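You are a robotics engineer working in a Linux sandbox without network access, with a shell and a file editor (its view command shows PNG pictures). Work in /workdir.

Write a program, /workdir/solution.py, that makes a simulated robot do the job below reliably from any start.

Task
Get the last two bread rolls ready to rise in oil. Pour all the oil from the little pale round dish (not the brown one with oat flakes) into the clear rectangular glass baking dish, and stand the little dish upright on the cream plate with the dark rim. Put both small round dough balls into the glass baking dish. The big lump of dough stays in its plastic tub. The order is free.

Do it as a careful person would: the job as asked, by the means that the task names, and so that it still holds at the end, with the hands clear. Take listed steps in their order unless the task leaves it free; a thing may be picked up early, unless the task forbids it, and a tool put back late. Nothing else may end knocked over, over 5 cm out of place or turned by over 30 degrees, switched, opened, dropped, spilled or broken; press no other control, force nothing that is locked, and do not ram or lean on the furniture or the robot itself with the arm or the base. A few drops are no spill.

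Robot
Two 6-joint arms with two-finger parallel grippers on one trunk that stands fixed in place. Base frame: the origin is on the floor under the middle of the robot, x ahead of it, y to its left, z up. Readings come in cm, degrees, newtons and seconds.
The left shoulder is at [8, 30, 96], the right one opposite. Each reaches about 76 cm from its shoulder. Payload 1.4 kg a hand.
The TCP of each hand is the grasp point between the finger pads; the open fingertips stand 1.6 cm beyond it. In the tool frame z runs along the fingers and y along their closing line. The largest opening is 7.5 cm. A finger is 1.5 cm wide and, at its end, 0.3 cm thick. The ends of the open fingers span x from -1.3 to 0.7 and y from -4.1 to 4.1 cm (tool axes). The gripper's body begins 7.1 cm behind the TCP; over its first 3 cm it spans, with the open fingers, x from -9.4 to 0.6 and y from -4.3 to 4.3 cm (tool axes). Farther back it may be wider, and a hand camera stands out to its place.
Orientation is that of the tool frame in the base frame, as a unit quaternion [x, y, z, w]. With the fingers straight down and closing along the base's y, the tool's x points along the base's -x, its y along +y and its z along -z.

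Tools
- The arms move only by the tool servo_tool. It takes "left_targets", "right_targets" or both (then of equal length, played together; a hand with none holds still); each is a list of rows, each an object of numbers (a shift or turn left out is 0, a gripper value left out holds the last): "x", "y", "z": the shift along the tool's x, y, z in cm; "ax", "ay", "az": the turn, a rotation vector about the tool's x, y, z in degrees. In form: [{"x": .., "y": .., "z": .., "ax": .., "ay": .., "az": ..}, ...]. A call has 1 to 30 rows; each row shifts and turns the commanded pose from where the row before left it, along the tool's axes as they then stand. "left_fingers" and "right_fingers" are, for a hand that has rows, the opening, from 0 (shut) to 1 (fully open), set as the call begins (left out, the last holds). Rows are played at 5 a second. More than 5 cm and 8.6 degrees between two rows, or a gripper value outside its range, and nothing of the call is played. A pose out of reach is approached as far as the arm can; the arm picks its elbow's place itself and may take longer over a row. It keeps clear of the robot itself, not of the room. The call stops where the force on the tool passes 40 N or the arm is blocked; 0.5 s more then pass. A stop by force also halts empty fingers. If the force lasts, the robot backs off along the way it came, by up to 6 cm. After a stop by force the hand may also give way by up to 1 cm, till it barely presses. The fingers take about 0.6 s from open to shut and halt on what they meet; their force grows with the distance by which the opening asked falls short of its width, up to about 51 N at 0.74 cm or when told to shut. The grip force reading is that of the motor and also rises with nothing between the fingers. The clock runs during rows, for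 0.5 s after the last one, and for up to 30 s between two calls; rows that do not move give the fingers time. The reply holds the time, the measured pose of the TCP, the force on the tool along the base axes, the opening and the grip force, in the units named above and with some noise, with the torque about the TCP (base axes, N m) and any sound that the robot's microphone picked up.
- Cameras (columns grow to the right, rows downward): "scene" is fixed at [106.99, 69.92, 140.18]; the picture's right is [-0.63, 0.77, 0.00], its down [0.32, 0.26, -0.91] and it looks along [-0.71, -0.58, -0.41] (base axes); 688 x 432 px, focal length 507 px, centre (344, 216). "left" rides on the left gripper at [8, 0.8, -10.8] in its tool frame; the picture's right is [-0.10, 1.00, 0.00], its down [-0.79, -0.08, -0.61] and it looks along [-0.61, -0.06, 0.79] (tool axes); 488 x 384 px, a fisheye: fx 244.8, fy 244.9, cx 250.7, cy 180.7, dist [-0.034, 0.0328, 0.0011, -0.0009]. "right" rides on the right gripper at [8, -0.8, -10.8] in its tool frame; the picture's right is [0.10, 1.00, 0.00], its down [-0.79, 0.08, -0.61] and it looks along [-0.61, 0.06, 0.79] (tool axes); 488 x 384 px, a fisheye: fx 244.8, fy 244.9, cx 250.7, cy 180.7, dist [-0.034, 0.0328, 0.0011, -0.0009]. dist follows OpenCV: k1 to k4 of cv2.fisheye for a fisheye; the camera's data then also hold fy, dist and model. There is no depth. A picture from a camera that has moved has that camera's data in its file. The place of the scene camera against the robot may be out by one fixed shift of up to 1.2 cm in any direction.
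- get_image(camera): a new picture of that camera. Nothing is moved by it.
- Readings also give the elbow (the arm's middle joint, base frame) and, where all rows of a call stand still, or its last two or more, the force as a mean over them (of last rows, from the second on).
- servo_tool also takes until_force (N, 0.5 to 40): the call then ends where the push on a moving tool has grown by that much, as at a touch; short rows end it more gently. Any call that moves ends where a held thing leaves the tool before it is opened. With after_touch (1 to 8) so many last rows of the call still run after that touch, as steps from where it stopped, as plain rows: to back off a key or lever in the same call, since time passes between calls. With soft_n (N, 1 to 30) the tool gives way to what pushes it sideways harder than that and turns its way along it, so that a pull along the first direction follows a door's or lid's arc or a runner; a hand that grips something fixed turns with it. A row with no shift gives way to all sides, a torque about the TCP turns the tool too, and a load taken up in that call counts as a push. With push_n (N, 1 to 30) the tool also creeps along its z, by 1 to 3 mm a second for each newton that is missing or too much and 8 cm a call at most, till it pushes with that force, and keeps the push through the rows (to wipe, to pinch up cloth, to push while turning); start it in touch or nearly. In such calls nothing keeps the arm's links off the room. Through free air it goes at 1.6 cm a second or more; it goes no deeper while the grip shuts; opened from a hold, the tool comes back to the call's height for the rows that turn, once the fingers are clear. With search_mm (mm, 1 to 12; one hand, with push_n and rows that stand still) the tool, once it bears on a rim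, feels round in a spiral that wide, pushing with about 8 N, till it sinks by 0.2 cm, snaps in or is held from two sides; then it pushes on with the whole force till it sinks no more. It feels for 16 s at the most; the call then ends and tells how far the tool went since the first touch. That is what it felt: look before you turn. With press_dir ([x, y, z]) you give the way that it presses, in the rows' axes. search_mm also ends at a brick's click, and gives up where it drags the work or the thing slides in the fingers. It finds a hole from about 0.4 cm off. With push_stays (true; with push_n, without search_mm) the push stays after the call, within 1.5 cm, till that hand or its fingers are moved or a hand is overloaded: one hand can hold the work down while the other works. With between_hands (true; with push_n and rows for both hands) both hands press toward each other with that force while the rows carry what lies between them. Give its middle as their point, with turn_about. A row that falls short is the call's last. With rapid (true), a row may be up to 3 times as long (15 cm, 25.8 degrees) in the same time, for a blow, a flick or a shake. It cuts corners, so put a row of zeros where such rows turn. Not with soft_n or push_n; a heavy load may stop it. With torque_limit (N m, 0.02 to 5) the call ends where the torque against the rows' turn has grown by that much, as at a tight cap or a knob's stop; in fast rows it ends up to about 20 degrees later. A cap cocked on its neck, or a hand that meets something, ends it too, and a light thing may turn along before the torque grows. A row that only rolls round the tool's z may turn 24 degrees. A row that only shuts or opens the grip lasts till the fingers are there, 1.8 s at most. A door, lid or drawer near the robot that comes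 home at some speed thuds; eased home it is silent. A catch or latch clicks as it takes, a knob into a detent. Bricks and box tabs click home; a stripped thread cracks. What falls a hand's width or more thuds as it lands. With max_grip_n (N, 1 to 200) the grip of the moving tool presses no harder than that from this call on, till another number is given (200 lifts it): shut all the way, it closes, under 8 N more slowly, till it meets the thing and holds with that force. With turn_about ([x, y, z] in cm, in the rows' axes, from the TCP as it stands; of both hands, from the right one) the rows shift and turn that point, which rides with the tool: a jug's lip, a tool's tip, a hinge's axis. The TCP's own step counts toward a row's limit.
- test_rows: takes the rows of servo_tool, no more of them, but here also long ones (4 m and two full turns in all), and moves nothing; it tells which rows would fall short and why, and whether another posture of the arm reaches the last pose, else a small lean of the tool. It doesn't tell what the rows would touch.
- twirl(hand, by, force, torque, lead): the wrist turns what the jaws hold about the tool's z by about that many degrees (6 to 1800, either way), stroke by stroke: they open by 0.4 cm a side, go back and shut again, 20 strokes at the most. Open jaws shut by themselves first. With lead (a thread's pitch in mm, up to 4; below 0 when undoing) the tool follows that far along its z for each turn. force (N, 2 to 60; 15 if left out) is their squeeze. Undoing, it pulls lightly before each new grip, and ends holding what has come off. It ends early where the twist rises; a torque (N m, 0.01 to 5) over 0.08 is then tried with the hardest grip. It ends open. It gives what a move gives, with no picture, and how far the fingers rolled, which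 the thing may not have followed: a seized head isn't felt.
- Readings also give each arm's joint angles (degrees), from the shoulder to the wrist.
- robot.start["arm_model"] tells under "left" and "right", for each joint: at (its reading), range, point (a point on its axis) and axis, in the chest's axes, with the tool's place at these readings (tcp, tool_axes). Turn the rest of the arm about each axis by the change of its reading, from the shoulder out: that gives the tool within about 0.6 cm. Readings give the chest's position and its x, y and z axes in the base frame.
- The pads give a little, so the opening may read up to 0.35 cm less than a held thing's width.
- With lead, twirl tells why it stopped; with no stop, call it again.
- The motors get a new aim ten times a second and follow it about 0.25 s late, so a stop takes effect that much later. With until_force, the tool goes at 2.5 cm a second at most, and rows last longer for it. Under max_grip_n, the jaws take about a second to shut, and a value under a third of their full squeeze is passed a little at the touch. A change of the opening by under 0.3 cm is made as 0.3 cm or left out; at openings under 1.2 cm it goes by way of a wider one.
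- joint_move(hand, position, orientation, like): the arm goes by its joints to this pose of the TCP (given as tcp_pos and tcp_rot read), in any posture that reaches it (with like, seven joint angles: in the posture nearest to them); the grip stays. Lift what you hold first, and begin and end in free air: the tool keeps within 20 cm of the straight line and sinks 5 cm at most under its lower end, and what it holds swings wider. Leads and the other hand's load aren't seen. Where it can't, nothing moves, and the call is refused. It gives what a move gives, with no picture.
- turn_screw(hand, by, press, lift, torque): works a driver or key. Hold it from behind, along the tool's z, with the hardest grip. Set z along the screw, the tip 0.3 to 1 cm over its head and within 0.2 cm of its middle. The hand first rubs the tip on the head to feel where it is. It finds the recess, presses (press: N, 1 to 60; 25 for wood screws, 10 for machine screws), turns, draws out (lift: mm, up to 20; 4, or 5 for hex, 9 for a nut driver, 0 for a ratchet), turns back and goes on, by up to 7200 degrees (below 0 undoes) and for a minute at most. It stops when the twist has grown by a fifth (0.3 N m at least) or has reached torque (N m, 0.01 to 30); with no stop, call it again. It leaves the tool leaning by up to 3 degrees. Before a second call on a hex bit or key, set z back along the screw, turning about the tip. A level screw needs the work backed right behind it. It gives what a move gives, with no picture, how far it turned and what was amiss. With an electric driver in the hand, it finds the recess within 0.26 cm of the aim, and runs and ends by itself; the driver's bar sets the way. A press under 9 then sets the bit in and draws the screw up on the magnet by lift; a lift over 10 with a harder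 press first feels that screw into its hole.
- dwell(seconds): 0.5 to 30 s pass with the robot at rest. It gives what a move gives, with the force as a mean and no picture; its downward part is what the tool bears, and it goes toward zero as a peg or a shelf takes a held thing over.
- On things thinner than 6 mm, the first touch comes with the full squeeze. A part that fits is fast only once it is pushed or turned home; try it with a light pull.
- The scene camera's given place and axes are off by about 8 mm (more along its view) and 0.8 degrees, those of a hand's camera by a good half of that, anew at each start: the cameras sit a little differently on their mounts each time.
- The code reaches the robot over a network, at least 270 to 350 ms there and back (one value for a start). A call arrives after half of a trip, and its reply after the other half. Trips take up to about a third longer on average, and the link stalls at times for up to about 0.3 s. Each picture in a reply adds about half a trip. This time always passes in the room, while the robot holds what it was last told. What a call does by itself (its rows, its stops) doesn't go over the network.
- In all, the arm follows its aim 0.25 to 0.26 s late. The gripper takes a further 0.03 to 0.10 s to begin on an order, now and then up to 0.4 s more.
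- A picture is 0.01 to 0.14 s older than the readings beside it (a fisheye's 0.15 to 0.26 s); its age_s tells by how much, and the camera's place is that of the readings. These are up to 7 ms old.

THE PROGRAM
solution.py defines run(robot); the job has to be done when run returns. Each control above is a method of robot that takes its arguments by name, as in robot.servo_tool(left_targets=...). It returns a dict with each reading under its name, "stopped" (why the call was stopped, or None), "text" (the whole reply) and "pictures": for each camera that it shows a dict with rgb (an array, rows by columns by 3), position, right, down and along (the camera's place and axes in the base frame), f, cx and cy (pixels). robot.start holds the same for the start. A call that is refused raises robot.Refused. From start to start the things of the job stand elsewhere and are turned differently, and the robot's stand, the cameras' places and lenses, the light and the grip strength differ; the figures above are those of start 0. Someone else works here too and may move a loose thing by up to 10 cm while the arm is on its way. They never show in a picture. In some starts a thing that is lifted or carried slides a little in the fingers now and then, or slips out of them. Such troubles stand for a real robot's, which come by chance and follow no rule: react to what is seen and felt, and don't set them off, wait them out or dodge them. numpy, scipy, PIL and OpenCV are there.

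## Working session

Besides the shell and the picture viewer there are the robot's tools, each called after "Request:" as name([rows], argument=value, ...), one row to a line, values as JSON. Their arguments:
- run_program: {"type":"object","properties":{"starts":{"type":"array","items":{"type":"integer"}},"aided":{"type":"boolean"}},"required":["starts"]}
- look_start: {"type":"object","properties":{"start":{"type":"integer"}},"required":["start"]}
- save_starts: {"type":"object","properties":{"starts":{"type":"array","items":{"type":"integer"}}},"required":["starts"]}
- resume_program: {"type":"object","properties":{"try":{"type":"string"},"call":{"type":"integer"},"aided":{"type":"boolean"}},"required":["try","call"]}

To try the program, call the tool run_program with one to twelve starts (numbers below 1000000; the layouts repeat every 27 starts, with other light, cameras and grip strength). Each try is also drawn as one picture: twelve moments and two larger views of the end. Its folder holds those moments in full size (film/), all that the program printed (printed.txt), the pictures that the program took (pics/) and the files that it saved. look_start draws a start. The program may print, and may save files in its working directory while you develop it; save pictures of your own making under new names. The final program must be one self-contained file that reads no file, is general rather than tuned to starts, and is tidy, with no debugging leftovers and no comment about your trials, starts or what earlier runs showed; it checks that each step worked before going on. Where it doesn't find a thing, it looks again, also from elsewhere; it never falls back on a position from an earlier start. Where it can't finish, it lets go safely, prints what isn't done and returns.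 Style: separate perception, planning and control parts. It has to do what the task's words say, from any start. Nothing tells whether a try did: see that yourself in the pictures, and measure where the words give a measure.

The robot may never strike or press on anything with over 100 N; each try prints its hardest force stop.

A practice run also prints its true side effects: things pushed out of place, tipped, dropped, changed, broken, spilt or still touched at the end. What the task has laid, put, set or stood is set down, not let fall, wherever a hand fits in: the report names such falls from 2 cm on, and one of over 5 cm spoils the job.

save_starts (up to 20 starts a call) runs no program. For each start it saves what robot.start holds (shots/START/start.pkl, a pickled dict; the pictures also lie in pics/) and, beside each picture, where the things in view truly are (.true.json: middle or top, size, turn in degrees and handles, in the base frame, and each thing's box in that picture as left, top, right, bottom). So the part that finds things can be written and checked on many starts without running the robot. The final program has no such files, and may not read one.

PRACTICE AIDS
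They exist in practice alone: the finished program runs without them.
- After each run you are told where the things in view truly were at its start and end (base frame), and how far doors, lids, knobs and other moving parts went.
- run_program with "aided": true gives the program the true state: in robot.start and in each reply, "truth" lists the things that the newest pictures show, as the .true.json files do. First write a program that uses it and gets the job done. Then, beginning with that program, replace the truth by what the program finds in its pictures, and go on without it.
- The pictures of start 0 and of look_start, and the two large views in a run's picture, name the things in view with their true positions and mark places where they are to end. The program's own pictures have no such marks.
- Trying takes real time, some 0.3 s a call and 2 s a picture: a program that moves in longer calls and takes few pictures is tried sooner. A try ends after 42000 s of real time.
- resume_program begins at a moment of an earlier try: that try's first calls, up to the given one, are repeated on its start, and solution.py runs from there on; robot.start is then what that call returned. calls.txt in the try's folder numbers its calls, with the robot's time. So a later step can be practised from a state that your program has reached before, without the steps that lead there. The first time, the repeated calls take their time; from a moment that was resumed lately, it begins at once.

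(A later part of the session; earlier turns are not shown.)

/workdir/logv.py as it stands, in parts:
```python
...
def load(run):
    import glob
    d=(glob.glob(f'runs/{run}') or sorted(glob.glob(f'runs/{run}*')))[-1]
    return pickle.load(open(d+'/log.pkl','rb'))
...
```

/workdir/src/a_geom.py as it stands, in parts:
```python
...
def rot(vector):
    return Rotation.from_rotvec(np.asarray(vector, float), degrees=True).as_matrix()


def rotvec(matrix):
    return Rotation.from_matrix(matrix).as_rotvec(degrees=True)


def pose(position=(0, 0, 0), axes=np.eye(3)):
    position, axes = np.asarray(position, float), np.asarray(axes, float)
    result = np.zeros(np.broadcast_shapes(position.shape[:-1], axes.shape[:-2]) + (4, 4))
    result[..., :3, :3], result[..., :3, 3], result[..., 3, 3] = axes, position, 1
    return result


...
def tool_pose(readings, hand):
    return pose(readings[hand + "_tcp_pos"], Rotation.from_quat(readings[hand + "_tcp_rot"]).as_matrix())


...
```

View /workdir/v/b.png

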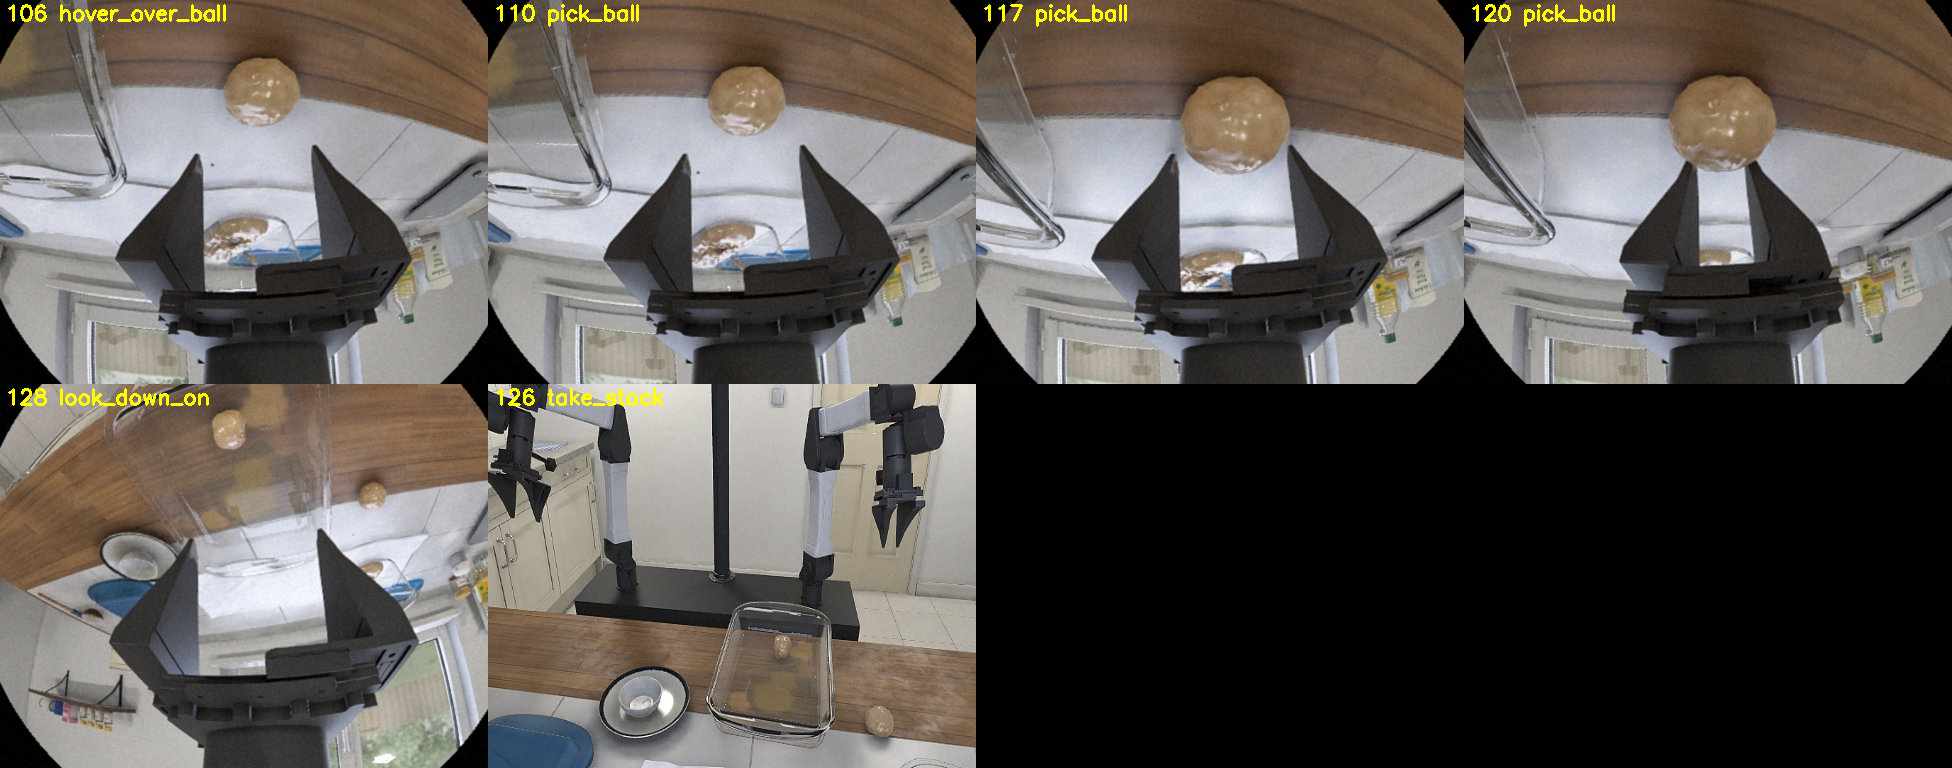

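View /workdir/v/a.png

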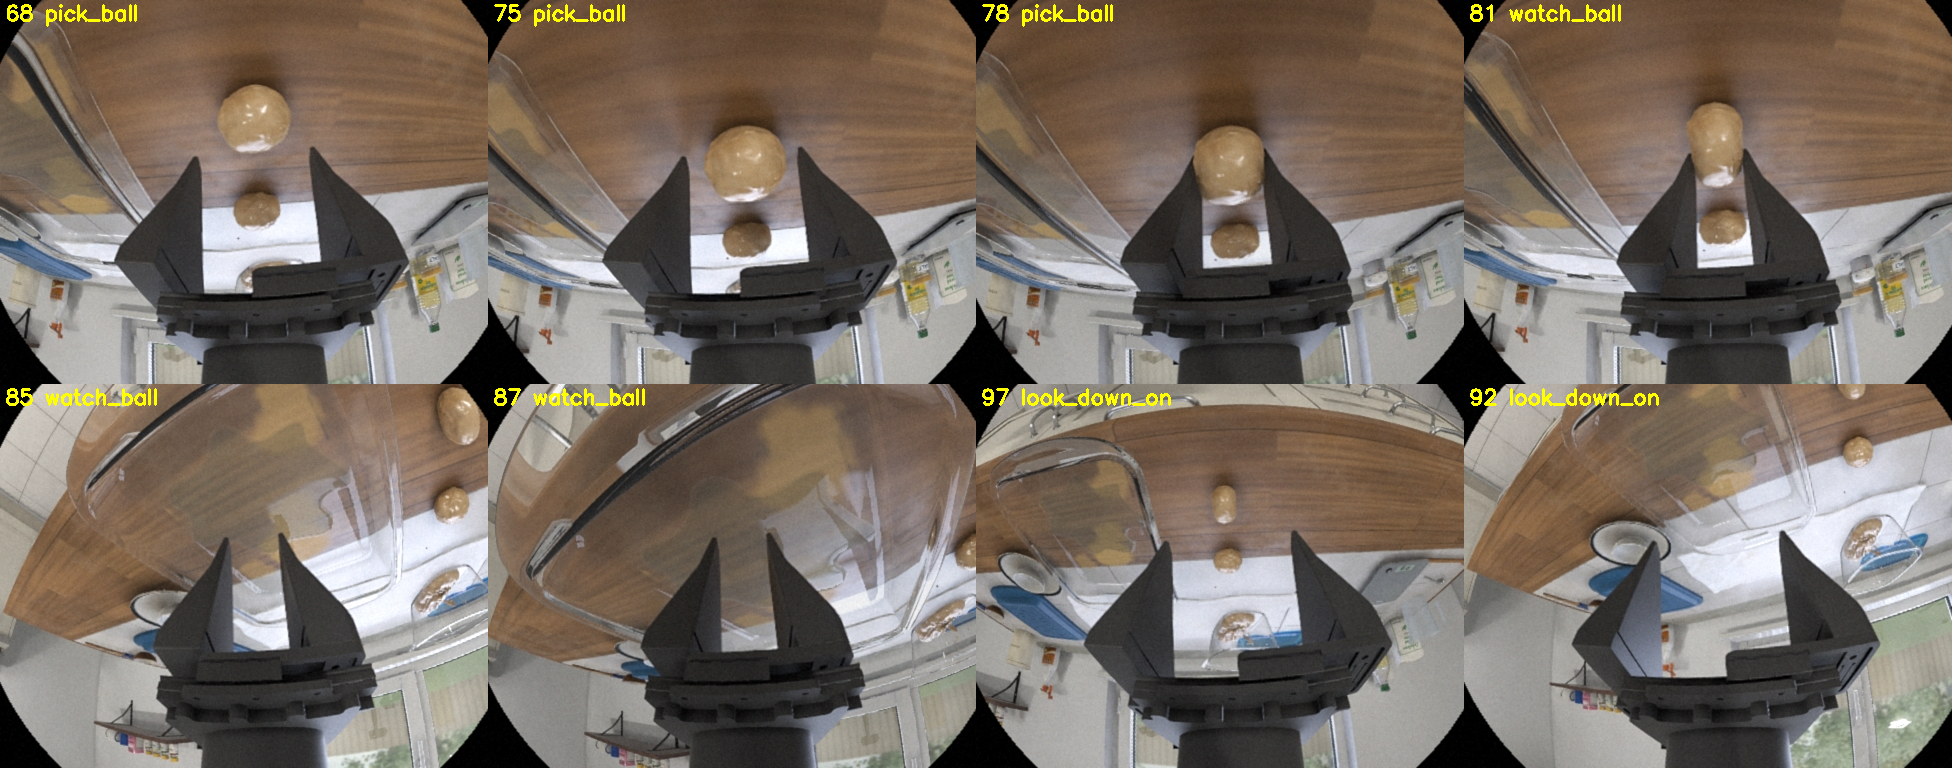

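```bash
cd /workdir; cat > ob.py <<'E'
import sys,glob,pickle,numpy as np
for d in sorted(sum((glob.glob(f'runs/{a}*') for a in sys.argv[1:]),[])):
    try: L=pickle.load(open(d+'/log.pkl','rb'))
    except FileNotFoundError: continue
    on=None; s=''
    for i,(n,k,o) in enumerate(L):
        if n=='servo_tool':
            for h in('left','right'):
                if k.get('max_grip_n',200)<20 and h+'_fingers' in k: on=h; s+=' | @%d'%i; last=None
                elif k.get(h+'_fingers') is not None and on==h: on=None
        if on and n in('servo_tool','dwell'):
            w=o[on+'_gripper_width']
            if last is None or abs(w-last)>0.05: s+=' %s%.1f/%.1f%s'%('' if last is None else 'w' if n=='dwell' else k['tag'][:1],w,o[on+'_grasp_force'],'!' if o['stopped'] else ''); last=w
    print(d[5:8],d[14:],s)
E
python ob.py 018 027 036; python - <<'E'
# oscillation: change of the readings between a call's end and the next picture
import glob,pickle,numpy as np
for d in sorted(glob.glob('/workdir/runs/036*')+glob.glob('/workdir/runs/027*')):
    L=pickle.load(open(d+'/log.pkl','rb')); v=[]
    for (n0,k0,o0),(n,k,o) in zip(L,L[1:]):
        if n0=='servo_tool' and n=='dwell':
            v.append(max(np.linalg.norm(np.subtract(o[h+'_tcp_pos'],o0[h+'_tcp_pos'])) for h in('left','right')))
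    print(d[-12:],np.round(v,2).tolist(),end='; ')
L=pickle.load(open('/workdir/runs/036_start41016/log.pkl','rb'))
print(); print(L[110][2].keys(), L[110][2]['pictures']['left'].keys(), L[110][2]['text'][:600])
for i in range(100,124):
    n,k,o=L[i]; p=o.get('pictures',{}).get('left'); print(i,n,o.get('time_s'),o.get('left_tcp_pos'),o.get('left_joint angles'),p and (p['position'],p.get('age_s')))
E
```

```text
018 54  | @75 3.7/1.4 w3.4/1.4 | @110 4.6/0.6 w4.2/1.5 l3.9/1.2
018 55  | @85 4.0/0.7 w3.6/1.5 | @119 4.2/1.2 d3.9/1.2
018 56  | @76 4.0/0.5 w3.6/0.8 | @110 4.4/0.5 w4.0/1.2
018 60  | @75 4.0/0.4 w3.6/1.0 l3.1/0.9 | @108 4.4/0.1 w4.2/1.7 w3.8/1.4
018 61  | @106 3.6/1.5 | @139 4.2/1.3 l3.7/1.4
018 63  | @104 3.7/1.1 l3.1/1.3 | @138 4.2/1.9 l3.8/0.9
018 66  | @77 4.0/0.7 w3.6/0.8 l3.1/1.8 | @110 4.2/1.0 w3.8/1.1
018 68  | @78 4.0/0.6 w3.6/1.0 | @110 4.2/1.5
018 70  | @75 4.0/1.0 w3.6/1.1 | @106 4.2/0.6 d3.9/1.6
018 73  | @80 3.6/1.2 | @111 4.3/0.6 d3.9/0.8
018 74  | @84 3.4/1.7 | @118 4.2/1.1 d3.6/1.7
018 77  | @114 3.7/0.1 w3.2/1.0 | @149 4.3/0.6 d3.9/1.3
027 159004  | @83 4.0/0.8 w3.6/1.3 | @117 4.2/0.8 w3.9/0.9
027 250313  | @165 3.7/1.3 w3.3/0.9 | @200 4.2/1.6 l3.7/1.0
027 31999  | @74 4.0/0.9 d3.6/0.9 l3.3/1.0 | @106 4.3/0.0 w3.9/1.2
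027 366781  | @79 4.0/0.5 w3.6/0.8 w3.2/0.7 | @128 4.2/0.9 d3.9/1.1
027 447212  | @76 4.1/0.2 w3.7/0.3 w3.3/0.5 | @109 4.3/1.3 d3.9/0.9
027 512001  | @72 3.7/1.2 l3.3/0.6 | @107 4.4/0.9 d4.0/0.9
027 688880 
027 7342  | @80 4.0/0.3 w3.6/1.3 | @112 4.3/0.8 d4.0/1.0
027 73422  | @78 4.0/0.6 w3.6/0.7 | @113 4.3/1.5 d3.9/1.4
027 820555  | @87 4.1/0.6 w3.7/0.9 w3.3/1.1 | @120 4.2/1.6 d4.1/0.8
027 904117  | @82 4.2/0.7 d3.8/1.7 | @114 4.0/0.1 w3.6/0.9
027 999001  | @82 4.0/0.7 w3.6/1.0 | @117 4.3/0.4 w4.0/1.4
036 41012  | @80 3.7/1.4 l3.3/0.1 | @112 4.2/1.7 l3.8/0.7
036 41013  | @74 4.0/0.8 w3.6/1.0 | @107 4.2/1.1 l3.7/1.0
036 41014  | @86 4.0/0.0 w3.6/0.8 l3.0/1.8! | @123 4.6/0.7 w4.2/0.8 d3.8/1.0
036 41015  | @98 4.0/0.7 w3.3/1.6 | @133 4.2/1.1 d3.9/0.7
036 41016  | @82 4.0/0.7 w3.6/1.5 w3.2/0.8 | @118 2.9/0.1
036 41017  | @73 4.0/0.4 w3.4/1.8 | @108 4.2/1.7 l3.8/0.4
036 41018  | @85 3.7/0.9 w3.3/0.9 | @120 4.3/0.9 w3.9/1.8
036 41019  | @82 4.0/1.1 w3.6/0.6 l3.1/1.5 | @115 3.8/2.2
036 41020  | @76 3.7/0.9 d3.0/0.1! w3.0/0.2 | @111 4.4/0.8 d4.0/1.4
036 41021  | @77 4.0/0.6 w3.6/1.2 | @112 4.2/1.0 w3.6/1.9
036 41022  | @81 3.8/1.8 l3.2/0.1 | @115 4.3/1.6 d3.9/1.2
036 688880  | @78 4.0/0.5 w3.6/1.3 | @110 4.2/0.3 d3.8/1.2
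_start159004 [0.04, 0.03, 0.01, 0.0, 0.05]; _start250313 [0.0, 0.0, 0.01, 0.03, 0.01, 0.01]; 7_start31999 [0.05, 0.0, 0.01, 0.09, 0.04]; _start366781 [0.02, 0.02, 0.13, 0.0, 0.63]; _start447212 [0.03, 0.02, 0.01, 0.02, 0.0]; _start512001 [0.1, 0.0, 0.02, 0.0, 0.04]; _start688880 []; 27_start7342 [0.02, 0.02, 0.01, 0.0, 0.05]; 7_start73422 [0.05, 0.01, 0.02, 0.01, 0.01]; _start820555 [0.02, 0.02, 0.15, 0.03, 0.01]; _start904117 [0.01, 0.0, 0.04, 0.04, 0.01]; _start999001 [0.09, 0.03, 0.01, 0.2, 0.04]; 6_start41012 [0.02, 0.01, 0.01, 0.04, 0.01]; 6_start41013 [0.03, 0.01, 0.02, 0.01, 0.01]; 6_start41014 [0.01, 0.02, 0.01, 0.04, 0.04, 0.0]; 6_start41015 [0.01, 0.02, 0.03, 0.01, 0.01]; 6_start41016 [0.03, 0.01, 0.09, 0.01, 0.46]; 6_start41017 [0.07, 0.03, 0.02, 0.01, 0.01]; 6_start41018 [0.03, 0.01, 0.06, 0.04, 0.01]; 6_start41019 [0.03, 0.04, 0.02, 0.02, 0.01]; 6_start41020 [0.07, 0.02, 0.01, 0.0, 0.03]; 6_start41021 [0.02, 0.02, 0.01, 0.01, 0.01]; 6_start41022 [0.02, 0.0, 0.02, 0.0, 0.01]; _start688880 [0.06, 0.09, 0.05, 0.01, 0.02]; 
dict_keys(['stopped', 'text', 'taken', 'pictures']) dict_keys(['position', 'right', 'down', 'along', 'f', 'cx', 'cy', 'fy', 'dist', 'model', 'age_s', 'rgb']) taken
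100 get_image None None None None
101 get_image None None None None
102 servo_tool 206.4 [47.41, 39.57, 108.65] [-13.1, 29.2, 0.0, 42.8, 83.0, 89.5, -0.7] None
103 get_image None None None (array([ 35.81,  37.88, 114.96]), 0.243)
104 get_image None None None None
105 servo_tool 210.9 [57.49, 40.89, 98.4] [-12.0, 51.0, 0.0, 31.1, 71.7, 90.0, 0.8] None
106 get_image None None None (array([ 45.84,  39.11, 104.67]), 0.227)
107 get_image None None None None
108 servo_tool 215.1 [57.23, 41.22, 97.72] [-12.4, 52.0, 0.0, 30.6, 72.5, 90.1, 0.5] None
109 servo_tool 217.2 [58.26, 41.59, 99.76] [-12.5, 54.2, 0.0, 22.4, 74.7, 90.2, 0.4] None
110 get_image None None None (array([ 46.37,  39.7 , 104.94]), 0.222)
111 servo_tool 221.0 [57.48, 41.89, 93.02] [-12.9, 57.8, 0.0, 29.8, 71.9, 90.3, 0.0] None
112 servo_tool 223.0 [58.44, 42.09, 93.41] [-12.9, 58.8, 0.0, 27.5, 71.2, 90.2, -0.3] None
113 servo_tool 224.5 [58.51, 42.11, 93.26] [-13.0, 60.4, 0.0, 24.6, 72.7, 89.8, -0.2] None
114 servo_tool 226.3 [57.56, 41.88, 91.26] [-13.0, 59.6, 0.0, 30.3, 71.1, 89.7, -0.2] None
115 servo_tool 228.1 [58.73, 41.89, 92.82] [-12.8, 59.3, 0.0, 27.9, 70.2, 89.8, -0.1] None
116 servo_tool 229.7 [59.03, 42.01, 91.92] [-12.8, 58.9, 0.0, 30.9, 67.3, 89.9, 0.0] None
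117 get_image None None None (array([48.04, 40.37, 99.25]), 0.23)
118 servo_tool 234.0 [59.38, 42.13, 93.07] [-12.9, 57.9, 0.0, 30.5, 66.9, 89.8, 0.3] None
119 dwell 235.9 [59.39, 42.13, 93.08] [-12.9, 57.9, 0.0, 30.5, 66.9, 89.8, 0.3] None
120 get_image None None None (array([47.83, 40.31, 99.5 ]), 0.222)
121 servo_tool 238.8 [59.13, 42.05, 92.97] [-12.8, 61.0, 0.0, 24.4, 71.3, 90.0, 0.3] None
122 dwell 240.7 [59.31, 42.08, 93.39] [-12.8, 60.3, 0.0, 24.8, 70.7, 90.0, 0.3] None
123 get_image None None None (array([47.86, 40.26, 99.95]), 0.226)
```

```bash
cd /workdir; for r in 004_start4 005_start4 006_start4 008_start3 009_start3 010_start3 016_start44 017_start44; do echo "== $r: $(grep -hE 'DOUGH_|def run' runs/$r/solution.py | head -2 | tr '\n' ' ' | cut -c1-150)"; head -c 700 runs/$r/printed.txt; done; cat exp_grip2.py | head -40; python - <<'E'
import pickle
L=pickle.load(open('runs/034_start1001/log.pkl','rb')); print([t for t in L[0][2]['truth'] if 'dough ball' in t['name']])
L=pickle.load(open('runs/018_start60/log.pkl','rb'))
for i,(n,k,o) in enumerate(L):
    if n=='get_image' and i>70: print(i,[(t['centre'],t['size']) for t in o['truth'] if t['name']=='dough ball' and t['centre'][0]<58][:1],end=' ')
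E
```

```text
== 004_start4: def run(robot): 
   truth bowl [39.4, -14.9, 91.5] 0 [90.0, 93.0] balls [([60.9, 36.1, 91.5], 93.4), ([48.0, 35.9, 91.5], 93.3)] glass [52.6, 15.8, 92.7] plate [62.0, -10.0, 90.9]
  left t=2.5 goal [29.18 37.76 99.  ] err [-0.04 -0.04 -0.37] [-0.11  0.57  0.  ] open 7.50 F [-0.5, -1.0, -2.6] grip 0.1 
  right t=4.7 goal [ 30.56 -30.05  99.  ] err [-0.18  0.03 -0.31] [0.   0.92 0.12] open 7.50 F [-1.2, -0.3, -3.0] grip 0.0 
  left t=7.8 goal [ 34.76  26.18 115.  ] err [-0.27 -0.03  0.17] [ 0.31 -0.11 -0.33] open 7.50 F [-3.5, 1.6, -6.9] grip 0.0 
   truth bowl [39.4, -14.9, 91.5] 0 [90.0, 93.0] balls [([60.9, 36.1, 91.5], 93.4), ([48.0, 35.9, 91.5], 93.3)] glass [52.6, 15.8, 92.7] plate [62.0, -10.0, 90.9]
  == 005_start4: def run(robot): 
dict_keys(['stopped', 'text', 'time_s', 'left_tcp_pos', 'left_tcp_rot', 'left_wrist_force', 'left_moment', 'left_gripper_width', 'left_grasp_force', 'left_joint angles', 'left_elbow', 'right_tcp_pos', 'right_tcp_rot', 'right_wrist_force', 'right_moment', 'right_gripper_width', 'right_grasp_force', 'right_joint angles', 'right_elbow', "left joints allow a turn about the tool's z of", 'chest position', 'chest axes', 'truth', 'pictures', 'arm_model'])
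close 5.1 104.2 z 91.82 open 5.1 grip 0.1 None [([48.0, 35.9, 91.5], 93.3, 4.8)]
  lift 106.3 z 92.95 open 5.1 grip 0.0 None [([48.0, 35.9, 91.5], 93.3, 4.8)]
  dwell 115.2 z 93.05 open 5.1 grip 0.0 None [([48.0, 35.9, 91.5], 93.3, 4.8)]
  down 11== 006_start4: def run(robot): 
dict_keys(['stopped', 'text', 'time_s', 'left_tcp_pos', 'left_tcp_rot', 'left_wrist_force', 'left_moment', 'left_gripper_width', 'left_grasp_force', 'left_joint angles', 'left_elbow', 'right_tcp_pos', 'right_tcp_rot', 'right_wrist_force', 'right_moment', 'right_gripper_width', 'right_grasp_force', 'right_joint angles', 'right_elbow', "left joints allow a turn about the tool's z of", 'chest position', 'chest axes', 'truth', 'pictures', 'arm_model'])
close 4.3 104.2 z 91.86 open 4.32 grip 0.8 None [([48.0, 35.9, 91.5], 93.3, 3.8)]
  lift 107.2 z 96.05 open 4.3 grip 0.2 None [([47.9, 35.9, 95.4], 97.2, 3.9)]
  dwell 123.0 z 96.17 open 4.3 grip 0.1 None [([48.0, 35.9, 95.4], 97.2, 3.9)]
  down 1== 008_start3: def run(robot): 
start t129.4 w6.59 F0.0 z92.2
grip t132.0 w4.25 F1.2 z92.5
lift t134.3 w3.86 F1.3 z98.8
   ball [-0.93 -0.78 -4.95] top 1.9 extent [4.36 3.31 2.21]
wait t136.3 w3.48 F2.2 z94.9
wait t138.6 w3.48 F1.3 z94.3
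wait t140.9 w3.47 F0.6 z94.3
wait t143.3 w3.47 F1.3 z94.4
wait t145.7 w3.47 F1.1 z94.4
wait t148.0 w3.47 F1.4 z94.4
wait t150.3 w3.47 F1.0 z94.4
wait t152.7 w3.47 F1.2 z94.4
   ball [-0.1 -0.6 -1.7] top 2.0 extent [4.53 2.84 2.08]
== 009_start3: def run(robot): 
start t129.4 w6.59 F0.0 z92.2 [13.0, 3.4, 4.5] None
grip t132.0 w4.25 F1.2 z92.5 [-5.9, -1.0, -0.6] None
lift t134.2 w3.86 F1.3 z98.6 [-8.7, -2.9, -6.1] None
time_s: 134.2
left_tcp_pos: [58.13, 41.67, 98.6]
left_tcp_rot: [-0.108, 0.967, 0.025, 0.231]
left_wrist_force: [-8.7, -2.9, -6.1]
left_moment: [0.18, -0.95, 0.0]
left_gripper_width: 3.86
left_grasp_force: 1.3
left_joint angles: [-12.7, 55.8, 0.0, 21.8, 75.5, 89.9, 0.1]
left_elbow: [29.2, 35.2, 110.79]
left hand out of reach, approached as far as the arm can: row 7 (row 7: joint 4 at its end (1 is at the shoulder); short by 0.7 cm and 0.0 degrees)
right_tcp_pos: [27.98, -46.11, 111.8]
right_tcp_rot: [0.036, 0.972, -0.046, 0.229]
right_wr== 010_start3: def run(robot): 
start t129.4 w6.59 F0.0 z92.2 
   ball in tool [-0.1  -0.07  0.75] top 1.9
grip t132.5 w4.52 F0.9 z92.4 
grip t134.5 w4.15 F0.8 z92.4 
lift t137.1 w4.13 F1.2 z100.4 
   ball in tool [ 0.28 -0.44  1.18] top 1.9
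carry t139.9 w4.13 F0.8 z99.9 
   ball in tool [-0.21  0.24  1.3 ] top 1.9
carry t142.7 w4.13 F0.2 z100.2 
wait t148.6 w4.13 F0.8 z100.4 
   ball in tool [ 0.21 -0.51  1.29] top 1.9
left t154.9 w6.54 F0.0 z100.2 
   ball in tool [ 3.42 -0.5   7.92] top 1.8
== 016_start44: def run(robot): 
start t214.5 w6.76 F0.1   ball in tool [ 0.16 -0.56  1.84] top 1.9
grip t222.1 w3.90 F1.0   ball in tool [-0.06 -0.19  1.76] top 1.9
lift t229.6 w3.51 F0.7   ball in tool [ 0.2  -0.28  2.13] top 2.0
shake 0.8 t237.4 w3.51 F0.6   ball in tool [ 0.24 -0.28  2.18] top 1.9
  ! stopped in row 8 (left hand): the held thing left the tool; 
shake 1.6 t244.3 w2.83 F1.1   ball in tool [ 0.26 -0.27  2.38] top 2.1
shake 2.4 t252.2 w2.83 F0.6   ball in tool [0.49 0.03 2.41] top 2.2
left t263.0 w6.55 F0.0   ball in tool [4.27 0.06 5.68] top 2.0
== 017_start44: def run(robot): 
start t214.5 w6.76 F0.1   ball in tool [ 0.16 -0.56  1.84] top 1.9
grip t223.1 w2.99 F1.4   ball in tool [-0.09 -0.22  1.84] top 1.9
  ! stopped in row 1 (left hand): the held thing left the tool; 
lift t228.9 w2.99 F1.0   ball in tool [-0.05 -0.15  1.85] top 1.9
shake 0.8 t236.7 w2.99 F1.0   ball in tool [ 0.11 -0.2   2.04] top 2.0
shake 1.6 t244.6 w2.99 F1.0   ball in tool [ 0.16 -0.19  2.08] top 2.0
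shake 2.4 t252.4 w2.99 F0.9   ball in tool [ 0.15 -0.06  2.09] top 2.0
left t263.4 w6.47 F0.1   ball in tool [ 4.03 -0.03  5.48] top 1.9


np.set_printoptions(precision=2, suppress=True, linewidth=200)
def run(robot):
    import io, contextlib
    A=Arm(robot,'left'); out=[]
    def say(n):
        r=A.reply; out.append('%s t%.1f w%.2f F%.1f z%.1f %s'%(n,r['time_s'],r['left_gripper_width'],r['left_grasp_force'],r['left_tcp_pos'][2],r['stopped'] or ''))
    def look():
        o=robot.get_image(camera='left'); p=A.pose[:3,3]; R=A.pose[:3,:3]
        t=min([t for t in o['truth'] if t['name']=='dough ball'],key=lambda t:np.linalg.norm(t['centre']-p))
        out.append('   ball in tool %s top %.1f'%((t['centre']-p)@R,t['top_z']-t['centre'][2]))
    with contextlib.redirect_stdout(io.StringIO()):
        P=A.pose; say('start'); look()
        A.grip(STOP,1,max_grip_n=FORCE); say('grip')
        A.grip(None,3); say('grip')
        up=reachable_near(A.kinematics,shifted(P,8*UP),12)
        A.move(up,speed=8); say('lift'); look()
        A.move(shifted(up,[-4,-12,0])); say('carry'); look()
        A.move(up); say('carry')
        A.read(robot.dwell(seconds=5)); say('wait'); look()
        A.move(shifted(P,0.3*UP),speed=8); A.grip(6.5,1); A.move(up); say('left'); look()
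    print('\n'.join(out))
[{'name': 'dough ball', 'centre': [60.9, 46.1, 91.5], 'corners': [[63.4, 44.9, 91.3], [62.9, 47.6, 90.7], [59.1, 47.8, 91.7], [59.9, 43.7, 91.1]], 'top_z': 93.4}, {'name': 'dough ball', 'centre': [48.0, 45.9, 91.5], 'corners': [[50.3, 45.8, 91.1], [47.9, 48.3, 91.1], [45.6, 46.0, 91.2], [47.9, 43.5, 91.1]], 'top_z': 93.3}]Traceback (most recent call last):
  File "<stdin>", line 5, in <module>
KeyError: 'size'
```

```bash
cd /workdir; cat > osc.py <<'E'
import glob,pickle,sys,numpy as np
# per ball pick: elbow angle and the spread of the lag during the approach
for d in sorted(sum((glob.glob(f'runs/{a}*') for a in sys.argv[1:]),[])):
    L=pickle.load(open(d+'/log.pkl','rb')); import solution as S
    aim={h:S.tool_pose(L[0][2],h) for h in S.HANDS}; picks=[]; cur=None
    for i,(n,k,o) in enumerate(L[1:],1):
        if n!='servo_tool': continue
        h='left' if 'left_targets' in k else 'right'
        for r in k[h+'_targets']: aim[h]=aim[h]@S.pose([r['x'],r['y'],r['z']],S.rot([r['ax'],r['ay'],r['az']]))
        P=S.tool_pose(o,h)
        if o['stopped']: aim[h]=P
        if 'hover_over_ball' in k['stack']: cur=[]; picks.append(cur)
        if k.get('max_grip_n',200)<20: cur=None
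        if cur is not None: cur.append((o[h+'_joint angles'][3],P[2,3]-aim[h][2,3],o[h+'_wrist_force'][0],S.rotvec(P[:3,:3]@aim[h][:3,:3].T)[1]))
    print(d[5:8],d[14:],' | '.join('elb %.0f-%.0f dz %.1f..%.1f F %.0f tilt %.1f'%(min(c[0] for c in p),max(c[0] for c in p),min(c[1] for c in p[:4]),max(c[1] for c in p[:4]),max(abs(c[2]) for c in p),np.ptp([c[3] for c in p])) for p in picks if p))
E
python osc.py 027 036
```

```text
027 159004 elb 55-79 dz -0.7..0.4 F 7 tilt 2.3 | elb 29-57 dz -0.8..-0.5 F 11 tilt 2.5
027 250313 elb 57-80 dz -0.3..0.3 F 4 tilt 0.7 | elb 24-58 dz -0.8..0.5 F 14 tilt 2.1
027 31999 elb 70-90 dz 0.5..0.6 F 5 tilt 0.6 | elb 33-59 dz -0.4..0.2 F 14 tilt 1.3
027 366781 elb 59-85 dz -0.5..0.3 F 9 tilt 1.8 | elb 23-75 dz -1.1..1.3 F 13 tilt 6.3 | elb 27-32 dz -1.6..0.3 F 14 tilt 4.7
027 447212 elb 65-85 dz 0.4..0.4 F 4 tilt 0.3 | elb 29-52 dz -0.7..0.4 F 14 tilt 1.4
027 512001 elb 74-91 dz 0.4..0.5 F 4 tilt 0.5 | elb 28-52 dz -0.5..0.6 F 12 tilt 1.6
027 688880 elb 52-77 dz -0.7..0.3 F 6 tilt 5.0 | elb 53-77 dz -0.7..0.3 F 6 tilt 5.6 | elb 54-77 dz -0.8..0.2 F 7 tilt 5.3 | elb 54-77 dz -0.8..0.1 F 10 tilt 5.4 | elb 54-77 dz -0.7..0.4 F 9 tilt 5.1 | elb 54-76 dz -0.7..0.3 F 9 tilt 5.2 | elb 54-77 dz -0.7..0.4 F 10 tilt 4.7 | elb 54-77 dz -0.7..0.1 F 8 tilt 5.2 | elb 53-77 dz -0.7..0.3 F 6 tilt 4.6 | elb 53-77 dz -0.9..0.2 F 7 tilt 4.4 | elb 53-77 dz -0.8..0.0 F 12 tilt 4.4 | elb 52-77 dz -0.7..0.2 F 7 tilt 4.4
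027 7342 elb 64-85 dz -0.1..0.2 F 6 tilt 1.3 | elb 30-52 dz -0.5..0.7 F 9 tilt 1.7
027 73422 elb 72-94 dz -0.6..0.5 F 7 tilt 2.2 | elb 27-58 dz -0.8..0.4 F 11 tilt 1.6
027 820555 elb 64-84 dz -0.5..0.2 F 8 tilt 1.3 | elb 27-51 dz -0.6..0.6 F 14 tilt 1.6
027 904117 elb 41-62 dz 0.3..0.5 F 9 tilt 1.1 | elb 53-74 dz 0.3..0.4 F 7 tilt 0.7
027 999001 elb 55-79 dz -0.7..0.1 F 6 tilt 1.6 | elb 26-47 dz -0.9..0.4 F 12 tilt 2.2
036 41012 elb 58-80 dz -0.3..0.3 F 9 tilt 1.2 | elb 25-58 dz -0.5..0.2 F 12 tilt 2.0
036 41013 elb 72-91 dz 0.6..0.8 F 5 tilt 0.4 | elb 39-64 dz 0.5..1.0 F 7 tilt 0.6
036 41014 elb 53-78 dz -0.8..0.4 F 6 tilt 2.2 | elb 24-38 dz -0.5..0.5 F 11 tilt 1.3
036 41015 elb 44-76 dz 0.2..1.5 F 6 tilt 2.2 | elb 42-67 dz -0.7..0.3 F 10 tilt 1.4 | elb 25-56 dz -1.0..0.1 F 13 tilt 2.1
036 41016 elb 74-96 dz -0.3..0.1 F 6 tilt 0.6 | elb 22-31 dz -1.7..0.9 F 12 tilt 6.2
036 41017 elb 71-90 dz 0.5..0.8 F 5 tilt 1.2 | elb 24-56 dz -0.5..0.8 F 10 tilt 2.1
036 41018 elb 57-79 dz -0.7..0.1 F 6 tilt 2.5 | elb 25-58 dz -1.1..0.4 F 11 tilt 2.0
036 41019 elb 66-85 dz 0.3..0.6 F 6 tilt 0.8 | elb 31-54 dz -0.8..0.4 F 14 tilt 2.0
036 41020 elb 66-88 dz -0.5..0.1 F 8 tilt 1.7 | elb 23-35 dz -0.2..0.6 F 12 tilt 1.3
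036 41021 elb 78-96 dz 0.2..0.5 F 5 tilt 0.9 | elb 32-62 dz -0.7..0.3 F 12 tilt 2.3
036 41022 elb 75-94 dz 0.1..0.4 F 7 tilt 0.9 | elb 27-45 dz -0.6..0.5 F 11 tilt 2.9
036 688880 elb 43-58 dz -0.5..0.4 F 10 tilt 1.5 | elb 34-56 dz -0.7..0.2 F 11 tilt 1.8
```

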